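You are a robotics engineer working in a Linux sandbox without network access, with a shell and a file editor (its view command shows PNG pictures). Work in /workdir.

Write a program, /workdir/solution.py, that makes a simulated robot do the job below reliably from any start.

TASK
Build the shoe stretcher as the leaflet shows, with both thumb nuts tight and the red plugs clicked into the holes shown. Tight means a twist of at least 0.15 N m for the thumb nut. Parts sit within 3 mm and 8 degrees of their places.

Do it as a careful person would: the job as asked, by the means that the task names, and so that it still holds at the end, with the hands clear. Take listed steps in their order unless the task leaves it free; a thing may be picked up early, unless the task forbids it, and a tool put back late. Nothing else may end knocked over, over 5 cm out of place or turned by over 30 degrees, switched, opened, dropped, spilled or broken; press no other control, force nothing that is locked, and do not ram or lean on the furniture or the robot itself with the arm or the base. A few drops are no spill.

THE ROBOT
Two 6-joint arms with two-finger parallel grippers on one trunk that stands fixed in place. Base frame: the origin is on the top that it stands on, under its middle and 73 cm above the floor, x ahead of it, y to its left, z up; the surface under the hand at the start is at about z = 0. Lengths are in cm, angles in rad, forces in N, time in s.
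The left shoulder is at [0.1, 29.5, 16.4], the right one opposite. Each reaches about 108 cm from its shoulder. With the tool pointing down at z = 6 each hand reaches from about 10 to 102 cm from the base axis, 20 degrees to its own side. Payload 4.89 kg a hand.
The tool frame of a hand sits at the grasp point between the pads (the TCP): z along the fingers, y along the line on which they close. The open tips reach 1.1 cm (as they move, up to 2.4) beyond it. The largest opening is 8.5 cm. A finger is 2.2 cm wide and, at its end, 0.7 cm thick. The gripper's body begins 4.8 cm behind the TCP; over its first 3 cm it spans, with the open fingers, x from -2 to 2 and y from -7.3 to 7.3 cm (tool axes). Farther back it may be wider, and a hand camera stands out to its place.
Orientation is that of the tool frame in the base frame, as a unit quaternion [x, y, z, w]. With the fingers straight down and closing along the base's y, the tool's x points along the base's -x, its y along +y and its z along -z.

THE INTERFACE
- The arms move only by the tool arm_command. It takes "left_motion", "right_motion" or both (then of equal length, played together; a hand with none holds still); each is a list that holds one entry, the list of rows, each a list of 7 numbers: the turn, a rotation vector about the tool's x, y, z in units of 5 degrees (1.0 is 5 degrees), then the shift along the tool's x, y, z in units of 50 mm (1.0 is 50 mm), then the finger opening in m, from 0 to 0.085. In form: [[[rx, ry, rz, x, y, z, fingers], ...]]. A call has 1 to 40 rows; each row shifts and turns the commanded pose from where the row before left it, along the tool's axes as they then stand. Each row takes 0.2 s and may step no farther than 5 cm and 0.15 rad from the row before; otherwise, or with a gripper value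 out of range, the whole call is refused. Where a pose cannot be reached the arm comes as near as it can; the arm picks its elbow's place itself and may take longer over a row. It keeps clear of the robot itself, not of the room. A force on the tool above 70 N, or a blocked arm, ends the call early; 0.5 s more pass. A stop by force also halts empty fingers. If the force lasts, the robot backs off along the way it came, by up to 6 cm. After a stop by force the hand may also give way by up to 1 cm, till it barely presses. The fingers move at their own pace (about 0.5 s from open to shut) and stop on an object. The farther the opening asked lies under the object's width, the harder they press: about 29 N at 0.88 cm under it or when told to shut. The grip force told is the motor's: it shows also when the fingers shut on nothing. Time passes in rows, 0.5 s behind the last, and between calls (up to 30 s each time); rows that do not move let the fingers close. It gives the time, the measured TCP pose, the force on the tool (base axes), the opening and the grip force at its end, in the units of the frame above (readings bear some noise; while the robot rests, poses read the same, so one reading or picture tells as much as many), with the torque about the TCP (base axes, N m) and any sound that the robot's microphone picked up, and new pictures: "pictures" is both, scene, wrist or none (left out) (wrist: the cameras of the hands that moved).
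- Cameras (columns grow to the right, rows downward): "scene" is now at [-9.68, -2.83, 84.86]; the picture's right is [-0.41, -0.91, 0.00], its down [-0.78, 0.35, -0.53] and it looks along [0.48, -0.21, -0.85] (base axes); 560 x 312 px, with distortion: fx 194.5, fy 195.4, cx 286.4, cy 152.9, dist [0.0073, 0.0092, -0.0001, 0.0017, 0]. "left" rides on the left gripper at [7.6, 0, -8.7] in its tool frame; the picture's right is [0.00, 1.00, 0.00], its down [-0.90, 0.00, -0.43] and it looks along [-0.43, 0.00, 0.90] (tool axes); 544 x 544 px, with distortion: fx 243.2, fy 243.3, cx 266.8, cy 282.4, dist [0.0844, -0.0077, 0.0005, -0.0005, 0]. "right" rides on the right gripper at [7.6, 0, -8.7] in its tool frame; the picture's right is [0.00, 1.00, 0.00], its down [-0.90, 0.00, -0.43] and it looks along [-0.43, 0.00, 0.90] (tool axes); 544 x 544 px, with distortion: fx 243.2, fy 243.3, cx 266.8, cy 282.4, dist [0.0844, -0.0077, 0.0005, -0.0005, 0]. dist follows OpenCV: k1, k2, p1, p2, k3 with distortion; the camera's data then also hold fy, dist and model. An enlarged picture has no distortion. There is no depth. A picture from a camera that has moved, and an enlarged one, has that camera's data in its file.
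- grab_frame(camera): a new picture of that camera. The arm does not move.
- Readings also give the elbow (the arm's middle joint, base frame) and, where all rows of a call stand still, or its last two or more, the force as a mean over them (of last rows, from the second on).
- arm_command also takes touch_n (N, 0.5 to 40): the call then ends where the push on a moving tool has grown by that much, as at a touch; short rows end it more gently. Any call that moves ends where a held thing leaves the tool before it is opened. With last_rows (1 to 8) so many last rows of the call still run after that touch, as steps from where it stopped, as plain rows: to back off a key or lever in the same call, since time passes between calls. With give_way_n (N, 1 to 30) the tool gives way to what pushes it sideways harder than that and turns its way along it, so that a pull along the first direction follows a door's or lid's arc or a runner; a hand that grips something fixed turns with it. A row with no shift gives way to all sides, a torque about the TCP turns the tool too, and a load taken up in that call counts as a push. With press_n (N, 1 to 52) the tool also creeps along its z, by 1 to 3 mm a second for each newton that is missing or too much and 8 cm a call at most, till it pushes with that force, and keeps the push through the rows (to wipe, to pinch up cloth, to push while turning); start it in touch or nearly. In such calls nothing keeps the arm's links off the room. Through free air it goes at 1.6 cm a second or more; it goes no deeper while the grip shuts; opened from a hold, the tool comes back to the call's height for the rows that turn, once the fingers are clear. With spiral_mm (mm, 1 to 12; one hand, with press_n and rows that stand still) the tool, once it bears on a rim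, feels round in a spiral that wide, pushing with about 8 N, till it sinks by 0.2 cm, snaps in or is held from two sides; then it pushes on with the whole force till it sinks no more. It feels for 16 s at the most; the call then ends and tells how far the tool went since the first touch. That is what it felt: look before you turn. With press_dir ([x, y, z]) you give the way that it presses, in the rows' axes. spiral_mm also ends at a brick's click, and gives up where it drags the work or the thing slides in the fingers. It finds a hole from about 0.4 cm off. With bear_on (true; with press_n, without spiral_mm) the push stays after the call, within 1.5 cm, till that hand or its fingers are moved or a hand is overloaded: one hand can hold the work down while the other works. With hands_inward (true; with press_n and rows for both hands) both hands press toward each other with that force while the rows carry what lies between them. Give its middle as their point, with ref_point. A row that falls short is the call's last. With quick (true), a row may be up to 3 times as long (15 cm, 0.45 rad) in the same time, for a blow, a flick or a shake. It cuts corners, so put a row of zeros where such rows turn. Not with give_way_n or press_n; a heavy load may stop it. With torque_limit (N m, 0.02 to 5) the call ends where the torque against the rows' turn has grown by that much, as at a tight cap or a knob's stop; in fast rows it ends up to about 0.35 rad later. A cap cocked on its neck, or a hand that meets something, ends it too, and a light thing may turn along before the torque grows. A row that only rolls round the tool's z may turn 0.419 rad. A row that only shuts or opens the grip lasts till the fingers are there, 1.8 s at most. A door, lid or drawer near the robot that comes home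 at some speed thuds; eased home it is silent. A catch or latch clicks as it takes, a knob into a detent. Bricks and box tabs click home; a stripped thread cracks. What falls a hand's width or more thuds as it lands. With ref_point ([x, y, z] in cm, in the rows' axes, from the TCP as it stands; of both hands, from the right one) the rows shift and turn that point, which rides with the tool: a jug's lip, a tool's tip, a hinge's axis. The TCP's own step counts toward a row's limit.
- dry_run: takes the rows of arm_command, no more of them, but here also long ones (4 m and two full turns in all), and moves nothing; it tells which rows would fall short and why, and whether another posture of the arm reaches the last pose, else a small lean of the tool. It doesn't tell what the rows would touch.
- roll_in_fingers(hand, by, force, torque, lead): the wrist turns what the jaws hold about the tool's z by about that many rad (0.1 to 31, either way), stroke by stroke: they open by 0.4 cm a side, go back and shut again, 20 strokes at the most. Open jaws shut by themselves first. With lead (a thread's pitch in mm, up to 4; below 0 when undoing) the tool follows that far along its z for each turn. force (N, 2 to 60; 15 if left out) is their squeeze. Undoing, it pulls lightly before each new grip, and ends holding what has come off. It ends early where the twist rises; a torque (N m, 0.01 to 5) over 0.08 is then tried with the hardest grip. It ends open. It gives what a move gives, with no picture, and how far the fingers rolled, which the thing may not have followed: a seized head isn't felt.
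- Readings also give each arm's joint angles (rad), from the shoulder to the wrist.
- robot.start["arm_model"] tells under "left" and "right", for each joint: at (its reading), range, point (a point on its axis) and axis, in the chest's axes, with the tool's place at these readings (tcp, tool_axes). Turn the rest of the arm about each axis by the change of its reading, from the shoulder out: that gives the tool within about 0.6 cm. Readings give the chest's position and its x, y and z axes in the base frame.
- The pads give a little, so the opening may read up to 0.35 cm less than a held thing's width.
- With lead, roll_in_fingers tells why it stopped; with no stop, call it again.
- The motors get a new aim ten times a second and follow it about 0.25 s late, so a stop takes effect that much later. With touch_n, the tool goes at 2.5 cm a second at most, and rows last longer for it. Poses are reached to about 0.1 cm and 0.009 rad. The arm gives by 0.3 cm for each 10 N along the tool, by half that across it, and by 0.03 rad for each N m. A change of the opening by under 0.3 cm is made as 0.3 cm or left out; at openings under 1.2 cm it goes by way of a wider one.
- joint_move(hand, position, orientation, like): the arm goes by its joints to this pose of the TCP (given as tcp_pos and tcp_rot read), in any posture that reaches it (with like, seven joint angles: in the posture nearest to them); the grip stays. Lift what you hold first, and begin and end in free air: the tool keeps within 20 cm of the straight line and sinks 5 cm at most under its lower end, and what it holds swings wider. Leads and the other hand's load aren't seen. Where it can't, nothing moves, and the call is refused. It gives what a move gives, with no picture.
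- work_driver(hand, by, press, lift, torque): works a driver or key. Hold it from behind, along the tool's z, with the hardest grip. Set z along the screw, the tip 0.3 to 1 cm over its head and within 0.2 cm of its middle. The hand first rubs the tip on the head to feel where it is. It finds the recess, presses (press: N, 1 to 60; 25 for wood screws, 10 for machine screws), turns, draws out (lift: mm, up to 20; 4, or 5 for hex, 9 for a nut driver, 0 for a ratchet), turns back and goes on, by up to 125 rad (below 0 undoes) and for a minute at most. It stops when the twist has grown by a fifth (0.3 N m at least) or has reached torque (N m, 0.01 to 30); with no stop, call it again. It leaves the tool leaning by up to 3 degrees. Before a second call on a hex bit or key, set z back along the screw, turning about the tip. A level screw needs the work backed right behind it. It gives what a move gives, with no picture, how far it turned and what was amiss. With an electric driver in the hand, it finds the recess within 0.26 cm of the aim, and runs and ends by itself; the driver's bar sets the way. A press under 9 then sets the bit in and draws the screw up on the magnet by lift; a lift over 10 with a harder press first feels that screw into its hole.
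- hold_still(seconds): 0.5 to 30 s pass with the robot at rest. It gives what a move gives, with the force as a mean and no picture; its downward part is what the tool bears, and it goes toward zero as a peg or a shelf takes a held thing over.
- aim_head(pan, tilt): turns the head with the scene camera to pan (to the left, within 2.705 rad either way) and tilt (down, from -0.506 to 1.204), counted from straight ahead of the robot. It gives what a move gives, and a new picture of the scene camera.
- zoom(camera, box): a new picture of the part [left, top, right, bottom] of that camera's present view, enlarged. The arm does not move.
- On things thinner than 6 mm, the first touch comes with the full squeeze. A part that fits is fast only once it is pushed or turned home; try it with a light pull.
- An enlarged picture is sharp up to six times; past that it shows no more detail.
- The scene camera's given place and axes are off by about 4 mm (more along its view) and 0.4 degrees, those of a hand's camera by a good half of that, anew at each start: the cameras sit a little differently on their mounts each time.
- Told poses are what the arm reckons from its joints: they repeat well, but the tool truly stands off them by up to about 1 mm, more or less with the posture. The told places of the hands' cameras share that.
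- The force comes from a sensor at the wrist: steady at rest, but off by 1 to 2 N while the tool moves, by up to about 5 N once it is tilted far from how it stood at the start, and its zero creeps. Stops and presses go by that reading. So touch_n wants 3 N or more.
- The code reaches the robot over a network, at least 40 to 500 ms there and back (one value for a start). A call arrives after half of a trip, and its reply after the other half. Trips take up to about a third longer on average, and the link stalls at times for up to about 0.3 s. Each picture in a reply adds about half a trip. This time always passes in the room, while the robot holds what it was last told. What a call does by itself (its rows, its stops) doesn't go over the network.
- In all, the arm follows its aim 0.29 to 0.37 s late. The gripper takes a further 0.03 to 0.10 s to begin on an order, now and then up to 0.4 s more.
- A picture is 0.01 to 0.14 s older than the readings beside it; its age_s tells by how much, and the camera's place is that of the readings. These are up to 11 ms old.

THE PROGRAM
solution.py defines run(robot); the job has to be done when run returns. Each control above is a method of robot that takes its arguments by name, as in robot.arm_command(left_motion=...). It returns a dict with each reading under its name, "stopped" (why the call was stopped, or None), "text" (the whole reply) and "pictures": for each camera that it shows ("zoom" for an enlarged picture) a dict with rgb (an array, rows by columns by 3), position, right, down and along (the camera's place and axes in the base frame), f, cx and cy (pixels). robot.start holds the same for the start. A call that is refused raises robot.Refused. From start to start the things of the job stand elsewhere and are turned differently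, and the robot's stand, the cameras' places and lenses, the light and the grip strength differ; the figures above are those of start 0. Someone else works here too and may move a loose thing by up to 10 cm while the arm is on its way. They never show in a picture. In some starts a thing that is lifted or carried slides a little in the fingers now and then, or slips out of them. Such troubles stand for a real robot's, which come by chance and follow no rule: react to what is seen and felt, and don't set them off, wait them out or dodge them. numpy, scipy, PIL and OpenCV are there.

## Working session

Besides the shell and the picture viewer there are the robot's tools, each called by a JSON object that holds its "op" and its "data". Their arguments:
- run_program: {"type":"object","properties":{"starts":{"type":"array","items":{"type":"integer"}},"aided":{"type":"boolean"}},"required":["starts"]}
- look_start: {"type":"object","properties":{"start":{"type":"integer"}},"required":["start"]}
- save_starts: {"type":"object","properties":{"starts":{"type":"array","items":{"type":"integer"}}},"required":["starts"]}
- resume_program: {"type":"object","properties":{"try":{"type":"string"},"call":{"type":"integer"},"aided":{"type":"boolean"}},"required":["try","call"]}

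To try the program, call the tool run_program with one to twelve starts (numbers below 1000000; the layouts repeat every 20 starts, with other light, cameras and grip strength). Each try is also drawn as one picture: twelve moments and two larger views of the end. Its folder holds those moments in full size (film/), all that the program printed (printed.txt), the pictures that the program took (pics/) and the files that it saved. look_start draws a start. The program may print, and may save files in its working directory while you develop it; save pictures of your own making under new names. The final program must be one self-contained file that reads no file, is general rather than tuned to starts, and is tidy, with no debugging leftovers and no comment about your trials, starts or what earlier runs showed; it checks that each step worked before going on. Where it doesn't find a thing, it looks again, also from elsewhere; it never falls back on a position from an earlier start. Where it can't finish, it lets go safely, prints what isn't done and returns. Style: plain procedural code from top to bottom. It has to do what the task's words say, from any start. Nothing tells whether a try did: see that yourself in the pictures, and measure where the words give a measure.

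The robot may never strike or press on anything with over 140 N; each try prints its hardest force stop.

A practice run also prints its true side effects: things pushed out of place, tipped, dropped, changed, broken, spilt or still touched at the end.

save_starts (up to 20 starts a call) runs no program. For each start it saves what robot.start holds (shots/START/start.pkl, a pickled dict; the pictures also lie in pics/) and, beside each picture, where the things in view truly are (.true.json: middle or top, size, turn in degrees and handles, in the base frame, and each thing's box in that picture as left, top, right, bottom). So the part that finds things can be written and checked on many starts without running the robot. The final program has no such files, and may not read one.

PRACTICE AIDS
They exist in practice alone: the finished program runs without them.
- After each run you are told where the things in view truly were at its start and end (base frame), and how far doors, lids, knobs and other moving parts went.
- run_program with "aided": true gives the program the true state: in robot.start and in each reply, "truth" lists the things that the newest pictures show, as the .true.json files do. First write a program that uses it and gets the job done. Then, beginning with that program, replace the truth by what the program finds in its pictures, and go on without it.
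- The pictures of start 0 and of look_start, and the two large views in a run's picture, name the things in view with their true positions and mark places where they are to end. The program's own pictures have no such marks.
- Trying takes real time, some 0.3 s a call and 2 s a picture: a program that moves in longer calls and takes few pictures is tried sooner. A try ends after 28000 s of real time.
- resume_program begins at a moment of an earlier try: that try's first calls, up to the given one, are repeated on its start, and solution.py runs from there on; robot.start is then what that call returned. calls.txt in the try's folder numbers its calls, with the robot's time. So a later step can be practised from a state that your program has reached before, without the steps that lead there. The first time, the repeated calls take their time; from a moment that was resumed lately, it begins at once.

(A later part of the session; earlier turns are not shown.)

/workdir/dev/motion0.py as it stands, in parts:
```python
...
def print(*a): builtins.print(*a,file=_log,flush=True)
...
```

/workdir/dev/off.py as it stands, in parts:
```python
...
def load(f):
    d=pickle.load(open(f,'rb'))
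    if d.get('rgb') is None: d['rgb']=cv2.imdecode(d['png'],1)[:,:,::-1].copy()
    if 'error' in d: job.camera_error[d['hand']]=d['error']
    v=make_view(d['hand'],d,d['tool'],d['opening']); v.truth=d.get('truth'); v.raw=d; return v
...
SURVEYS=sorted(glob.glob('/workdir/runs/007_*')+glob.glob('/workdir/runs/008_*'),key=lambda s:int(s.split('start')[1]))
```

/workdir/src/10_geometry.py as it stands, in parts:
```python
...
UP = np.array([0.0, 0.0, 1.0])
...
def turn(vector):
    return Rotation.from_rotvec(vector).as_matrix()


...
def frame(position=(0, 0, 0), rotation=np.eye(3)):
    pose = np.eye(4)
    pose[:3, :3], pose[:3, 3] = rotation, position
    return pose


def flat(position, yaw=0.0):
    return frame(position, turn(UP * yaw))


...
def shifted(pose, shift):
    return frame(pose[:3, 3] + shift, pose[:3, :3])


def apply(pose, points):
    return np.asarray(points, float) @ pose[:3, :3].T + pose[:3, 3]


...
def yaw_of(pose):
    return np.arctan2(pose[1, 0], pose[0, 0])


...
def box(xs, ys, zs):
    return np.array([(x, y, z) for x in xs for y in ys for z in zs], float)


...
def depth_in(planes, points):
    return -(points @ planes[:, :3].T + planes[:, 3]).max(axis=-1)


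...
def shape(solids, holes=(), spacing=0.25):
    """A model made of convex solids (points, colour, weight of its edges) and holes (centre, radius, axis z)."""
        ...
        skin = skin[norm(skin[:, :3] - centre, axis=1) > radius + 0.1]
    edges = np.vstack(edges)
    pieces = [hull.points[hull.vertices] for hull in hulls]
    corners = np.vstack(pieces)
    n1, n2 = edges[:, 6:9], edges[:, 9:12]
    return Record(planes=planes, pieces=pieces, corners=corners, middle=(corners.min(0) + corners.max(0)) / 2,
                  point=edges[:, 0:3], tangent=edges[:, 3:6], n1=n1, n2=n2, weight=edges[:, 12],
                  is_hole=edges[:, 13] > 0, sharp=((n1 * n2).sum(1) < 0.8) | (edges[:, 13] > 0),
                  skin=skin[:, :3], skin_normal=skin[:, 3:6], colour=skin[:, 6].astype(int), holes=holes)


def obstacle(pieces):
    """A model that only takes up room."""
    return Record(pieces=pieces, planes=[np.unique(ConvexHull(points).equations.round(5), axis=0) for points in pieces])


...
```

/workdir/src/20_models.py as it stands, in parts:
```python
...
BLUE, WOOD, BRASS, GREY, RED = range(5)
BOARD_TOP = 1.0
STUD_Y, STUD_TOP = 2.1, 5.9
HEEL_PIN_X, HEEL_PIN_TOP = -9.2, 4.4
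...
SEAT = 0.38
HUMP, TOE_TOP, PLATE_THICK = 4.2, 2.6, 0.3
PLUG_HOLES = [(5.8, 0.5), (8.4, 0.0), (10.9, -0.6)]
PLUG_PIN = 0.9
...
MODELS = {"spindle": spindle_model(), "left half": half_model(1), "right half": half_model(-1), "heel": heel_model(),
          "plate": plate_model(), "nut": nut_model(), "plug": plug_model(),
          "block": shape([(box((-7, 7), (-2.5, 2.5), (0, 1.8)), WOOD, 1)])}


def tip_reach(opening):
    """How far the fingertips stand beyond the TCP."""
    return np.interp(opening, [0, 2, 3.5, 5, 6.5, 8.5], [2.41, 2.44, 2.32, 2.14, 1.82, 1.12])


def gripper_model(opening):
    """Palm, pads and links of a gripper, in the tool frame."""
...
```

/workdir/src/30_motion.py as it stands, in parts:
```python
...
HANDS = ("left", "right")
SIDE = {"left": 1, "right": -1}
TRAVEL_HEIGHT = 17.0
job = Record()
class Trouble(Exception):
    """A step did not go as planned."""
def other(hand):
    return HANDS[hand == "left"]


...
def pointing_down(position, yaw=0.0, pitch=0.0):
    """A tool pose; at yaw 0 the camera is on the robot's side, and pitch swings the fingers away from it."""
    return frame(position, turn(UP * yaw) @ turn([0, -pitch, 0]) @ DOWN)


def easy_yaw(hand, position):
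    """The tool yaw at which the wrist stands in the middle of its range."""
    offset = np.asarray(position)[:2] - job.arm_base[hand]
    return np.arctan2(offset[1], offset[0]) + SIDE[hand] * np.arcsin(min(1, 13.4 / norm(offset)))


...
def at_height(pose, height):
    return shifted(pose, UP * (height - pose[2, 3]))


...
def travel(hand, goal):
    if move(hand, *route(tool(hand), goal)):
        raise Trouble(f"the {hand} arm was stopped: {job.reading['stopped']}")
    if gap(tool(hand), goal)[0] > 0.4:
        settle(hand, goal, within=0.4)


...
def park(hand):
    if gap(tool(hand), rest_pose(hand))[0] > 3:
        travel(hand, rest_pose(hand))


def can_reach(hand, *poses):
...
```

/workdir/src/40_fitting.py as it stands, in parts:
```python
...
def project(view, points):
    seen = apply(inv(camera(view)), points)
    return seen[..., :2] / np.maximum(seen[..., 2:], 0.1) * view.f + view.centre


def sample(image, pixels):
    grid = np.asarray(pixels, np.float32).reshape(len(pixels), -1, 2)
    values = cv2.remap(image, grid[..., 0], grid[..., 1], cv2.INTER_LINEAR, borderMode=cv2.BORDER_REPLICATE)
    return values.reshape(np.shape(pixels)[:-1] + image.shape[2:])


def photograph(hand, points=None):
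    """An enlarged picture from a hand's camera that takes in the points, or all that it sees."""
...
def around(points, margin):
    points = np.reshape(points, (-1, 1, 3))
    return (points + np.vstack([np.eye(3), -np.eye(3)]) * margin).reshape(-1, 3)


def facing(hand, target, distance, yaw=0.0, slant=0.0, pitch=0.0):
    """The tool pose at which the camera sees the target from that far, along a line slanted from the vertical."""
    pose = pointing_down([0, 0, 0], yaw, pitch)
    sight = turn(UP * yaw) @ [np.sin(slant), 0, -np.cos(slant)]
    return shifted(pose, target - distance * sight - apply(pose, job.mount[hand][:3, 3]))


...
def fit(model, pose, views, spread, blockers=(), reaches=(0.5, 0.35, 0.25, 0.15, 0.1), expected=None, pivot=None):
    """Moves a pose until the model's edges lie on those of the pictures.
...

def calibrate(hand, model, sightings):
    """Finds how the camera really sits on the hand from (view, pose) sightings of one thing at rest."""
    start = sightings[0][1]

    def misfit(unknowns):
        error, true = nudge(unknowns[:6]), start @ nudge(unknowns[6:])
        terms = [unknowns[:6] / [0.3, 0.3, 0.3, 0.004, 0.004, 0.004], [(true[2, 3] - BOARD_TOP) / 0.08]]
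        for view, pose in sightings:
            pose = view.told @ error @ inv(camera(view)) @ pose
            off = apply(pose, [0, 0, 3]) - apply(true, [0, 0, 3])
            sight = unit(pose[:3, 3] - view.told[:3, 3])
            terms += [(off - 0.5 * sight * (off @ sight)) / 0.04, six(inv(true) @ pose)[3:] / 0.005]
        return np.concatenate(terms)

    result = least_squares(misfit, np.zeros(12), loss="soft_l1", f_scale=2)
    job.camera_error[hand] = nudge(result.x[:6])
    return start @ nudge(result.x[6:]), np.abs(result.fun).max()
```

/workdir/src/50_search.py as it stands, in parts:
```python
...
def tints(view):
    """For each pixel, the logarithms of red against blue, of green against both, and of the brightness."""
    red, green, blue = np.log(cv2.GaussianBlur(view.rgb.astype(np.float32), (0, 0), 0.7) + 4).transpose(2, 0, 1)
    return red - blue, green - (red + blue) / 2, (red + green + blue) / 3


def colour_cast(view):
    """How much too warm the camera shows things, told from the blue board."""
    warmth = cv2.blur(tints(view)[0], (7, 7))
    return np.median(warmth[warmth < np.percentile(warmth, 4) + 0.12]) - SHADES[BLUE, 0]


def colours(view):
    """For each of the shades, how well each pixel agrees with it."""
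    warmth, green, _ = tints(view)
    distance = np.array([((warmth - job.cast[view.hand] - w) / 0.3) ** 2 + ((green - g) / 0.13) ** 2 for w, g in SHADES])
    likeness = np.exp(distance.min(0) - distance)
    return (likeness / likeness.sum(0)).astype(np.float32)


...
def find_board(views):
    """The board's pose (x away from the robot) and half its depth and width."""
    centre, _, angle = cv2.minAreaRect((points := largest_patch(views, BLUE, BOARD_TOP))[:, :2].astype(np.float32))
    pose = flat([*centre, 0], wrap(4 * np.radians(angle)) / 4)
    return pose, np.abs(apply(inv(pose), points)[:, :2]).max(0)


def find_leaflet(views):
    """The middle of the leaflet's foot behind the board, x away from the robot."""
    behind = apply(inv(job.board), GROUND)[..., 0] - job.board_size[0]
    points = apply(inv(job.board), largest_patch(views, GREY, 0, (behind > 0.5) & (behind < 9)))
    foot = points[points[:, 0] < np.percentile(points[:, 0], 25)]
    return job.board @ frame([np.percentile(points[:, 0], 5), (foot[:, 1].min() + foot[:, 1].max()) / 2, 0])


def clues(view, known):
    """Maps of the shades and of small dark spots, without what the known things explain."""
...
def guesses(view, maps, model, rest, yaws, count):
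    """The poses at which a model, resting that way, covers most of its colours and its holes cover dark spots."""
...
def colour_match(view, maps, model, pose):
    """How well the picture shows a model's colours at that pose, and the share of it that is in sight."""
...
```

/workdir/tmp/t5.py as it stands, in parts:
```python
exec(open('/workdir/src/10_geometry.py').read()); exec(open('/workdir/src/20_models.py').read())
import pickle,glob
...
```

```bash
cd /workdir && python - <<'E'
import pickle,glob,json,numpy as np
for s in range(20):
    d=pickle.load(open(f'shots/{s}/start.pkl','rb'))
    print(s,d['left_tcp_pos'],d['right_tcp_pos'],end=' ')
    r=glob.glob(f'runs/00[78]_start{s}')+glob.glob('runs/008_start28')
    T={}
    for n in ('sw_left','sw_right','sv_left'):
        for t in pickle.load(open(f'{r[0]}/{n}.pkl','rb'))['truth']: T[t['name']]=t
    print('B',T['blue work board']['centre'][:2],'S',T['stretcher spindle']['centre'][:2],T['stretcher spindle']['yaw'],T['stretcher spindle']['tilt'],'R',T['right wooden toe half']['centre'][:2],T['right wooden toe half']['yaw'],'leaf foot',round(T['stretcher leaflet']['centre'][0]-9.65-T['blue work board']['centre'][0],1))
print(d['arm_model']['left']['range'])
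E
grep -n "roll_in\|fingers rolled\|heard" runs/012_start68/log.txt runs/012_start8/log.txt | head -20; tail -30 runs/012_start68/printed.txt
```

```text
0 [55.96, 3.81, 33.46] [47.42, -46.33, 31.99] B [34.5, -13.0] S [26.6, -12.7] -176.0 0 R [20.2, -22.7] 169.0 leaf foot 16.8
1 [52.37, 29.43, 29.52] [58.46, -25.8, 33.7] B [32.8, 4.2] S [21.6, 5.7] -116.0 0 R [25.7, -16.8] -7.0 leaf foot 18.7
2 [55.46, -8.96, 26.4] [48.35, -57.3, 25.85] B [29.5, -13.0] S [18.3, -11.7] 135.0 0 R [22.2, -35.1] -141.0 leaf foot 16.6
3 [54.11, 14.84, 27.12] [49.74, -37.16, 35.67] B [34.5, -3.0] S [20.4, -2.4] 138.0 0 R [27.0, -20.1] 171.0 leaf foot 17.0
4 [55.97, 3.5, 35.52] [50.28, -50.91, 33.14] B [34.5, -8.0] S [29.0, -5.5] -90.0 0 R [31.2, -45.7] -66.0 leaf foot 16.4
5 [56.1, 0.77, 31.08] [44.72, -45.62, 27.84] B [32.1, -7.9] S [26.7, -5.1] -93.0 0 R [26.1, -28.5] -81.0 leaf foot 19.6
6 [51.42, 22.46, 25.54] [58.01, -28.71, 35.19] B [29.1, 2.5] S [23.6, 4.9] -89.0 0 R [20.9, -19.8] 78.0 leaf foot 16.8
7 [63.67, 7.14, 30.31] [45.73, -46.17, 32.53] B [34.5, -8.0] S [27.5, -8.7] -109.0 0 R [28.8, -38.8] -145.0 leaf foot 16.9
8 [58.03, 23.58, 26.69] [65.27, -34.99, 32.31] B [34.5, -3.0] S [29.0, -0.5] -90.0 0 R [24.4, -26.9] -105.0 leaf foot 17.5
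9 [54.06, 14.81, 26.86] [52.32, -32.1, 33.36] B [32.9, -2.6] S [20.0, 0.7] 144.0 0 R [17.4, -15.9] -177.0 leaf foot 18.0
10 [52.19, 20.55, 35.09] [57.41, -34.91, 33.11] B [34.5, 7.0] S [26.6, -0.6] 25.0 0 R [29.3, -23.7] -113.0 leaf foot 17.6
11 [54.54, 13.12, 31.57] [63.95, -35.49, 31.75] B [34.1, -1.0] S [28.6, 1.5] -90.0 0 R [26.8, -28.6] -60.0 leaf foot 16.8
12 [56.13, 1.44, 30.27] [58.38, -40.67, 31.25] B [34.5, -3.0] S [27.3, -11.6] 87.0 0 R [29.5, -35.2] -84.0 leaf foot 16.4
13 [66.25, 39.61, 28.2] [62.77, -23.59, 26.96] B [32.9, 8.1] S [20.7, 2.1] 138.0 0 R [30.1, -22.5] -76.0 leaf foot 17.6
14 [46.6, -9.12, 30.88] [51.31, -28.17, 27.18] B [29.5, -13.0] S [24.0, -10.5] -90.0 0 R [20.4, -37.8] 73.0 leaf foot 16.6
15 [68.42, 37.19, 27.1] [55.02, -22.62, 26.02] B [34.5, 7.0] S [29.0, 9.5] -90.0 0 R [17.6, -12.9] -149.0 leaf foot 17.1
16 [55.0, 11.35, 33.73] [57.72, -49.39, 35.93] B [34.5, -3.0] S [23.8, -2.4] 71.0 0 R [28.4, -34.6] -120.0 leaf foot 17.1
17 [56.01, 3.54, 36.47] [55.1, -49.61, 30.75] B [34.5, 7.0] S [22.6, -14.9] 95.0 0 R [31.8, -14.0] 80.0 leaf foot 16.6
18 [60.38, 28.08, 29.94] [53.32, -17.5, 28.22] B [33.7, 7.0] S [22.7, 8.2] 179.0 0 R [26.5, -13.4] 159.0 leaf foot 17.1
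19 [54.44, 13.52, 34.71] [51.03, -30.52, 34.19] B [34.5, 2.0] S [23.6, 4.4] 117.0 0 R [21.9, -22.7] -22.0 leaf foot 16.4
[[-2.96706, 2.96706], [-1.65806, 1.95477], [0.0, 0.0], [0.03491, 2.86234], [-1.15192, 4.76475], [-2.96706, 2.96706], [-3.05433, 3.05433]]
runs/012_start68/log.txt:211:   #150 t334 L roll_in_fingers {'hand': 'left', 'by': 20, 'force': 15, 'torque': 0.07, 'lead': 1.0} [31.31 -5.    9.04] y160.7 F[-0.32, 0.53, -0.45] T[-0.08, -0.04, 0.0] w3.43 g0.1 
runs/012_start68/log.txt:212:      > fingers rolled: 17.628 | strokes: 7
runs/012_start68/log.txt:213:   #151 t399 L roll_in_fingers {'hand': 'left', 'by': 20, 'force': 15, 'torque': 0.07, 'lead': 1.0} [31.3  -5.03  8.77] y160.7 F[-0.16, 0.13, -0.07] T[-0.02, -0.01, 0.0] w3.25 g0.2 
runs/012_start68/log.txt:214:      > fingers rolled: 15.708 | strokes: 6
runs/012_start68/log.txt:215:   #152 t460 L roll_in_fingers {'hand': 'left', 'by': 20, 'force': 15, 'torque': 0.07, 'lead': 1.0} [31.23 -5.14  8.62] y160.5 F[-0.18, 0.05, -0.02] T[0.01, 0.0, 0.0] w3.25 g0.0 
runs/012_start68/log.txt:216:      > fingers rolled: 15.708 | strokes: 6
runs/012_start68/log.txt:254:   #178 t567 L roll_in_fingers {'hand': 'left', 'by': 20, 'force': 15, 'torque': 0.07, 'lead': 1.0} [26.93 -4.9   9.02] y157.5 F[0.1, -0.41, 0.16] T[0.07, 0.03, 0.0] w3.25 g0.0 
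runs/012_start68/log.txt:255:      > fingers rolled: 17.628 | strokes: 7
runs/012_start68/log.txt:256:   #179 t636 L roll_in_fingers {'hand': 'left', 'by': 20, 'force': 15, 'torque': 0.07, 'lead': 1.0} [26.69 -4.8   8.74] y157.8 F[-0.32, -0.5, -0.57] T[0.05, -0.08, 0.01] w3.25 g0.0 
runs/012_start68/log.txt:257:      > fingers rolled: 15.708 | strokes: 6
runs/012_start68/log.txt:258:   #180 t700 L roll_in_fingers {'hand': 'left', 'by': 20, 'force': 15, 'torque': 0.07, 'lead': 1.0} [26.57 -4.77  8.44] y157.5 F[0.29, -0.49, -0.55] T[-0.01, 0.06, 0.01] w3.25 g0.1 
runs/012_start68/log.txt:259:      > fingers rolled: 15.708 | strokes: 6
runs/012_start68/log.txt:334:      > heard: snap
runs/012_start68/log.txt:410:      > heard: snap
runs/012_start8/log.txt:222:   #155 t299 L roll_in_fingers {'hand': 'left', 'by': 20, 'force': 15, 'torque': 0.07, 'lead': 1.0} [31.07 -4.93  9.09] y160.3 F[-0.28, -0.16, -0.45] T[0.02, 0.0, -0.02] w3.44 g0.0 
runs/012_start8/log.txt:223:      > fingers rolled: 17.628 | strokes: 7
runs/012_start8/log.txt:224:   #156 t362 L roll_in_fingers {'hand': 'left', 'by': 20, 'force': 15, 'torque': 0.07, 'lead': 1.0} [30.93 -4.89  8.84] y160.2 F[-0.08, -0.16, -0.13] T[0.04, -0.04, -0.02] w3.44 g0.2 
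runs/012_start8/log.txt:225:      > fingers rolled: 15.708 | strokes: 6
runs/012_start8/log.txt:226:   #157 t426 L roll_in_fingers {'hand': 'left', 'by': 20, 'force': 15, 'torque': 0.07, 'lead': 1.0} [30.8  -4.72  8.6 ] y159.8 F[0.07, 0.02, -0.17] T[0.0, -0.01, -0.02] w3.23 g0.1 
runs/012_start8/log.txt:227:      > fingers rolled: 15.708 | strokes: 6
```

```bash
cd /workdir && python - <<'E'
g=open('src/10_geometry.py').read()
g=g.replace("colour=skin[:, 6].astype(int), holes=holes)","colour=skin[:, 6].astype(int),\n                  solids=list(solids), holes=list(holes))")
open('src/10_geometry.py','w').write(g)

m=open('src/20_models.py').read()
m=m.replace('''def tip_reach(opening):''','''LEAFLET = obstacle([np.array([(x, y, z) for x, z in [(0, 0), (15.3, 26.5), (19.3, 0)] for y in (-21.5, 21.5)])])
DRAWING = np.array([4.0, -15.0, 7.0])


def tip_reach(opening):''').replace('1.8)), WOOD, 1)])}\n\n\nLEAFLET','1.8)), WOOD, 1)])}\nLEAFLET')
open('src/20_models.py','w').write(m)

s=open('src/30_motion.py').read()
s=s.replace("TRAVEL_HEIGHT = 17.0","TRAVEL_HEIGHT = 12.3")
open('src/30_motion.py','w').write(s)
E
cat > src/60_parts.py <<'E'

# ---------------------------------------------------------------- keeping track of the parts

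def tipped(angle, axis=(0, 1, 0)):
    return frame(rotation=turn(np.multiply(axis, angle)))


def half_kind(side):
    return Record(width=3.9, grips=[((4.9, side * 0.35, 1.25), yaw) for yaw in (0, np.pi)], symmetry=1, turns=60,
                  levels=[BOARD_TOP], tumbles=[], lead_in=0.0, entry=STUD_TOP - SEAT, home=1.0)


# For each kind of part: its width between the fingers, the grips (place of the fingertips, yaw), how many turns
# about its axis leave it the same, in how many steps of a turn it is searched for, the heights it rests at, how it
# may lie when tipped over, the height of the spot that enters first, and the heights over its seat where that spot
# meets its counterpart and where the part is far enough on to be let go.
KINDS = {
    "spindle": Record(width=0.72, grips=[((-4.5, 0, 0.6), yaw) for yaw in (0, np.pi)], symmetry=1, turns=120,
                      levels=[BOARD_TOP], tumbles=[]),
    "left half": half_kind(1),
    "right half": half_kind(-1),
    "plate": Record(width=2.8, grips=[((0, 0, -0.35), np.pi / 2)], symmetry=2, turns=36, levels=[1.7, BOARD_TOP],
                    tumbles=[], lead_in=0.0, entry=STUD_TOP - SEAT - HUMP, home=0.6),
    "nut": Record(width=2.3, grips=[((0, 0, 0.55), 0)], symmetry=12, turns=12, levels=[BOARD_TOP],
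                  tumbles=[tipped(0.8), tipped(np.pi / 2), tipped(np.pi)], lead_in=0.0,
                  entry=STUD_TOP - SEAT - HUMP - PLATE_THICK, home=0.75),
    "heel": Record(width=5.2, grips=[((-0.2, 0, 1.6), yaw) for yaw in (0, np.pi)], symmetry=1, turns=12,
                   levels=[BOARD_TOP], tumbles=[], lead_in=2.2, entry=HEEL_PIN_TOP - SEAT, home=0.3),
    "plug": Record(width=1.7, grips=[((0, 0, 0.15), 0)], symmetry=12, turns=12, levels=[2.8],
                   tumbles=[tipped(0.98), tipped(np.pi / 2)], lead_in=-PLUG_PIN, entry=PLUG_PIN, home=0.45),
    "block": Record(symmetry=2, turns=60, levels=[BOARD_TOP], tumbles=[])}
LYING = [1, 1, 0.1, 0.01, 0.01, 0.2]
ANYHOW = [1, 1, 0.5, 0.1, 0.1, 0.3]
IN_HAND = [0.3, 0.1, 0.15, 0.04, 0.08, 0.08]
FROM_AFAR = (0.7, 0.5, 0.35, 0.25, 0.15, 0.1)


def kind_of(name):
    return KINDS[name.rstrip(" 0123456789")]


def model_of(name):
    return job.stretcher if name == "spindle" else MODELS[name.rstrip(" 0123456789")]


def things(*left_out):
    """Models and poses of all that is known to stand about."""
    return [(LEAFLET, job.leaflet)] + [(model_of(name), pose) for name, pose in job.poses.items() if name not in left_out]


def add_to_stretcher(name, seat):
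    """From now on the part is seen and avoided as one with the spindle."""
    whole, part = job.stretcher, model_of(name)
    job.stretcher = shape(whole.solids + [(apply(seat, points), *looks) for points, *looks in part.solids],
                          whole.holes + [(apply(seat, centre), *size) for centre, *size in part.holes])
    job.seats[name] = seat
    job.poses.pop(name, None)


def twins(name, pose):
    """The poses in which a part looks and fits the same."""
    count = kind_of(name).symmetry
    return [pose @ flat([0, 0, 0], 2 * np.pi * k / count) for k in range(count)]


def middle_of(name, pose):
    return apply(pose, model_of(name).middle)


def close_up(hand, name, pose, margin=1.0):
    return photograph(hand, around(apply(pose, model_of(name).corners), margin))


def search(view, name, count=5):
    """Poses at which the picture may show the part, best first, each with a score from 0 to 1."""
    kind, model, known = kind_of(name), model_of(name), things(name)
    maps, shades, found = clues(view, known), colours(view), []
    rests = [frame(UP * level) for level in kind.levels]
    rests += [shifted(pose, UP * (BOARD_TOP - apply(pose, model.corners)[:, 2].min())) for pose in kind.tumbles]
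    for rest in rests:
        upright = abs(rest[2, 2]) > 0.99
        yaws = np.arange(kind.turns // kind.symmetry if upright else kind.turns) * 2 * np.pi / kind.turns
        for cover, pose in guesses(view, maps, model, rest, yaws, count):
            spread = [1, 1, 0.2, 0.02, 0.02, 0.2] if upright else [1, 1, 0.4, 0.15, 0.15, 0.3]
            pose, quality = fit(model, pose, [view], spread, known, FROM_AFAR[:5])
            match, seen = colour_match(view, shades, model, pose)
            found.append((quality * np.sqrt(cover * match * seen) * (1 if rest[2, 2] > 0.99 else 0.9), pose))
    return sorted(found, key=lambda guess: -guess[0])


def spot(view, name):
    """Searches a wide picture for a part and looks closer at the likely places. Gives the best score and pose."""
    best, tried = (0.0, None), []
    for score, pose in search(view, name):
        if score > max(0.12, 0.6 * best[0]) and len(tried) < 3 and all(
                norm(middle_of(name, pose) - place) > 2 for place in tried):
            tried.append(middle_of(name, pose))
            best = max([best, *search(close_up(view.hand, name, pose, 2.5), name, 8)[:1]], key=lambda guess: guess[0])
    return best


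def lookouts():
    """Hands and poses from which to look over the board."""
    for x, y, height, yaw in [(42, 27, 30, 0), (42, 5, 30, 0), (38, 40, 24, 0.6), (30, 12, 24, -0.8)]:
        for hand in HANDS:
            yield hand, pointing_down([x, SIDE[hand] * y, height], SIDE[hand] * yaw, -0.3)


def find(name):
    """Looks for a part until it is found: from over where it was last, then from other places."""
    places = list(lookouts())
    if name in job.poses:
        last = middle_of(name, job.poses.pop(name))
        hand = nearer_hand(last)
        places.insert(0, (hand, pointing_down([np.clip(last[0] + 10, 32, 44), last[1], 22], 0, -0.3)))
    for hand, pose in places:
        park(other(hand))
        if can_reach(hand, pose):
            travel(hand, pose)
            score, found = spot(photograph(hand), name)
            if score > 0.35:
                job.poses[name] = found
                return
    raise Trouble(f"the {name} is nowhere to be seen")


def survey(names):
    """Finds the board, the leaflet and as many of the parts as both hands see from their first lookouts."""
    views = []
    for hand, pose in list(lookouts())[:2]:
        travel(hand, pose)
        views.append(photograph(hand))
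        job.cast[hand] = colour_cast(views[-1])
    job.board, job.board_size = find_board(views)
    job.leaflet = find_leaflet(views)
    for name in names:
        view = max(views, key=lambda view: max([0, *(score for score, _ in search(view, name, 3))]))
        score, pose = spot(view, name)
        if score > 0.35:
            job.poses[name] = pose


def nearer_hand(point):
    return HANDS[int(point[1] < 0)]


def room(pose, opening, *left_out):
    """How far a gripper at that pose stays from the things about."""
    gripper, back = gripper_model(opening), inv(pose)
    outline = np.vstack([*gripper.pieces, box((4, 10.5), (-3, 3), (-12, -7))])
    least = -depth_in(LEAFLET.planes[0], apply(inv(job.leaflet) @ pose, outline)).max() - 1.5
    for model, place in things(*left_out)[1:]:
        points = apply(back @ place, np.vstack([model.corners, model.skin]))
        least = min(least, *(-depth_in(planes, points).max() for planes in gripper.planes))
    return least


def look_at(hand, point, distance=21.0):
    """Brings a hand's camera over a point, or as nearly so as it can go."""
    for slant in (0, 0.35, -0.3, 0.6):
        for turn_by in (0, 1.2, -1.2, 2.4, -2.4):
            pose = facing(hand, point, distance, easy_yaw(hand, point) + turn_by, slant)
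            pose = at_height(pose, max(pose[2, 3], TRAVEL_HEIGHT))
            if room(pose, job.opening[hand]) > 1 and can_reach(hand, pose):
                return travel(hand, pose)
    raise Trouble(f"the {hand} hand cannot look there")


def inspect(hand, name):
    """Measures a loose part from above, searching for it anew where it has moved. Gives the picture."""
    for _ in range(3):
        if name in job.poses:
            park(other(hand))
            look_at(hand, middle_of(name, job.poses[name]))
            view = close_up(hand, name, job.poses[name], 2.0)
            pose, quality = fit(model_of(name), job.poses[name], [view], ANYHOW, things(name), FROM_AFAR)
            if quality > 0.5 and colour_match(view, colours(view), model_of(name), pose)[0] > 0.5:
                job.poses[name] = pose
                return view
        find(name)
    raise Trouble(f"the {name} cannot be made out")


def tune_camera(hand):
    """Looks at the spindle from several sides to learn how the camera sits on the hand."""
    inspect(hand, "spindle")
    pose, sightings = job.poses["spindle"], []
    centre = apply(pose, [0, 0, 3])
    for turn_by, slant, pitch in [(0.3, 0.1, 0), (0.9, 0.1, -0.4), (1.8, 0.2, 0), (0, 0.5, 0.35), (-0.9, 0.1, -0.4),
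                                  (-1.8, 0.2, 0), (-2.5, 0.2, 0), (2.5, 0.2, 0), (0, -0.2, -0.4), (1.2, 0.5, 0.3)]:
        goal = facing(hand, centre, 21, easy_yaw(hand, centre) + turn_by, slant, pitch)
        goal = at_height(goal, max(goal[2, 3], TRAVEL_HEIGHT))
        if len(sightings) < 6 and room(goal, job.opening[hand]) > 1 and can_reach(hand, goal):
            travel(hand, goal)
            view = close_up(hand, "spindle", pose)
            seen, quality = fit(job.stretcher, pose, [view], [1, 1, 0.5, 0.03, 0.03, 0.2], things("spindle"), FROM_AFAR + (0.1,))
            if quality > 0.45:
                sightings.append((view, seen))
    if len(sightings) < 4:
        raise Trouble("the spindle was seen from too few sides")
    job.poses["spindle"], misfit = calibrate(hand, sightings)
    if misfit > 4:
        job.camera_error[hand] = np.eye(4)
        raise Trouble("the views of the spindle do not agree")


def plug_marks(view):
    """The holes (side, number) that the leaflet's view from above marks red, if the picture shows that view."""
    lean = frame(rotation=turn([0, -np.pi / 3, 0]))
    sheet = np.dstack(np.meshgrid(np.arange(0, 16, 0.04), np.arange(-25, -5, 0.04), [0], indexing="ij"))
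    pixels = project(view, apply(job.leaflet @ lean, sheet))
    light = sample(tints(view)[2], pixels)
    ink = cv2.morphologyEx(light, cv2.MORPH_BLACKHAT, np.ones((81, 81))) > 0.3
    shades = sample(colours(view).transpose(1, 2, 0)[..., [WOOD, BRASS, RED]].copy(), pixels)
    count, labels = cv2.connectedComponents((ink | (shades.sum(2) > 0.5)).astype(np.uint8))
    for label in range(1, count):
        points = sheet[labels == label][:, :2]
        red = ((labels == label) & (shades[..., 2] > 0.5)).astype(np.uint8)
        if red.sum() < 60 or not 6 < np.ptp(points[:, 1]) < 11:
            continue
        forward = np.linalg.svd(points - points.mean(0), full_matrices=False)[2][0]
        forward *= np.sign((sheet[red > 0][:, :2].mean(0) - points.mean(0)) @ forward)
        axes = np.array([forward, [-forward[1], forward[0]]]).T
        low, high = (points @ axes).min(0), (points @ axes).max(0)
        _, _, sizes, centres = cv2.connectedComponentsWithStats(red)
        dots = sample(sheet[..., :2].astype(np.float32), centres[1:][sizes[1:, 4] > 20]) @ axes
        dots = (dots - [high[0], (low[1] + high[1]) / 2]) * 31.8 / (high[0] - low[0]) + [13.5, 0]
        holes = {(side, number): (x, side * (STUD_Y + y)) for side in (1, -1) for number, (x, y) in enumerate(PLUG_HOLES)}
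        marks = [hole for hole, place in holes.items() if norm(dots - place, axis=1).min() < 1.0]
        if len(marks) == len(dots):
            return sorted(marks, key=lambda hole: hole[1])
    return []


def read_leaflet():
    """Reads from the leaflet which holes take plugs."""
    target = apply(job.leaflet, DRAWING)
    for hand, distance, slant in [("right", 26, 0.96), ("right", 30, 0.8), ("left", 28, 0.9)]:
        park(other(hand))
        pose = facing(hand, target, distance, yaw_of(job.leaflet), slant, 0.7)
        if can_reach(hand, pose):
            travel(hand, pose)
            marks = plug_marks(photograph(hand, around(target, 8)))
            if marks:
                return marks
    raise Trouble("the leaflet cannot be read")
E
sed -i 's/def calibrate(hand, model, sightings)/def calibrate(hand, sightings)/' src/40_fitting.py
cat > tmp/l1.py <<'E'
exec(open('/workdir/dev/off.py').read())
for r in SURVEYS:
    views=[load(f'{r}/{n}.pkl') for n in ('sw_left','sw_right')]
    job.cast={v.hand:colour_cast(v) for v in views}
    job.board,job.board_size=find_board(views); job.leaflet=find_leaflet(views)
    t=time.time(); print(r[-8:],plug_marks(load(f'{r}/leaf.pkl')),round(time.time()-t,2))
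E
python tmp/l1.py
```

```text
7_start0 [(1, 0), (-1, 1), (1, 2)] 0.07
7_start1 [(1, 0), (-1, 1), (1, 2)] 0.06
7_start2 [(1, 0), (-1, 1), (1, 2)] 0.08
7_start3 [(1, 0), (-1, 1), (1, 2)] 0.07
7_start4 [(1, 0), (-1, 1), (1, 2)] 0.06
7_start5 [(1, 0), (-1, 1), (1, 2)] 0.05
7_start6 [(1, 0), (-1, 1), (1, 2)] 0.05
7_start7 [(1, 0), (-1, 1), (1, 2)] 0.06
7_start9 [(1, 0), (-1, 1), (1, 2)] 0.05
_start10 [(1, 0), (-1, 1), (1, 2)] 0.06
_start11 [(1, 0), (-1, 1), (1, 2)] 0.05
_start12 [(1, 0), (-1, 1), (1, 2)] 0.05
_start13 [(1, 0), (-1, 1), (1, 2)] 0.05
_start14 [(1, 0), (-1, 1), (1, 2)] 0.04
_start15 [(1, 0), (-1, 1), (1, 2)] 0.05
_start16 [(1, 0), (-1, 1), (1, 2)] 0.11
_start17 [(1, 0), (-1, 1), (1, 2)] 0.06
_start18 [(1, 0), (-1, 1), (1, 2)] 0.06
_start19 [(1, 0), (-1, 1), (1, 2)] 0.06
_start28 [(1, 0), (-1, 1), (1, 2)] 0.05
tart1021 [(1, 0), (-1, 1), (1, 2)] 0.04
tart5042 [(1, 0), (-1, 1), (1, 2)] 0.04
```

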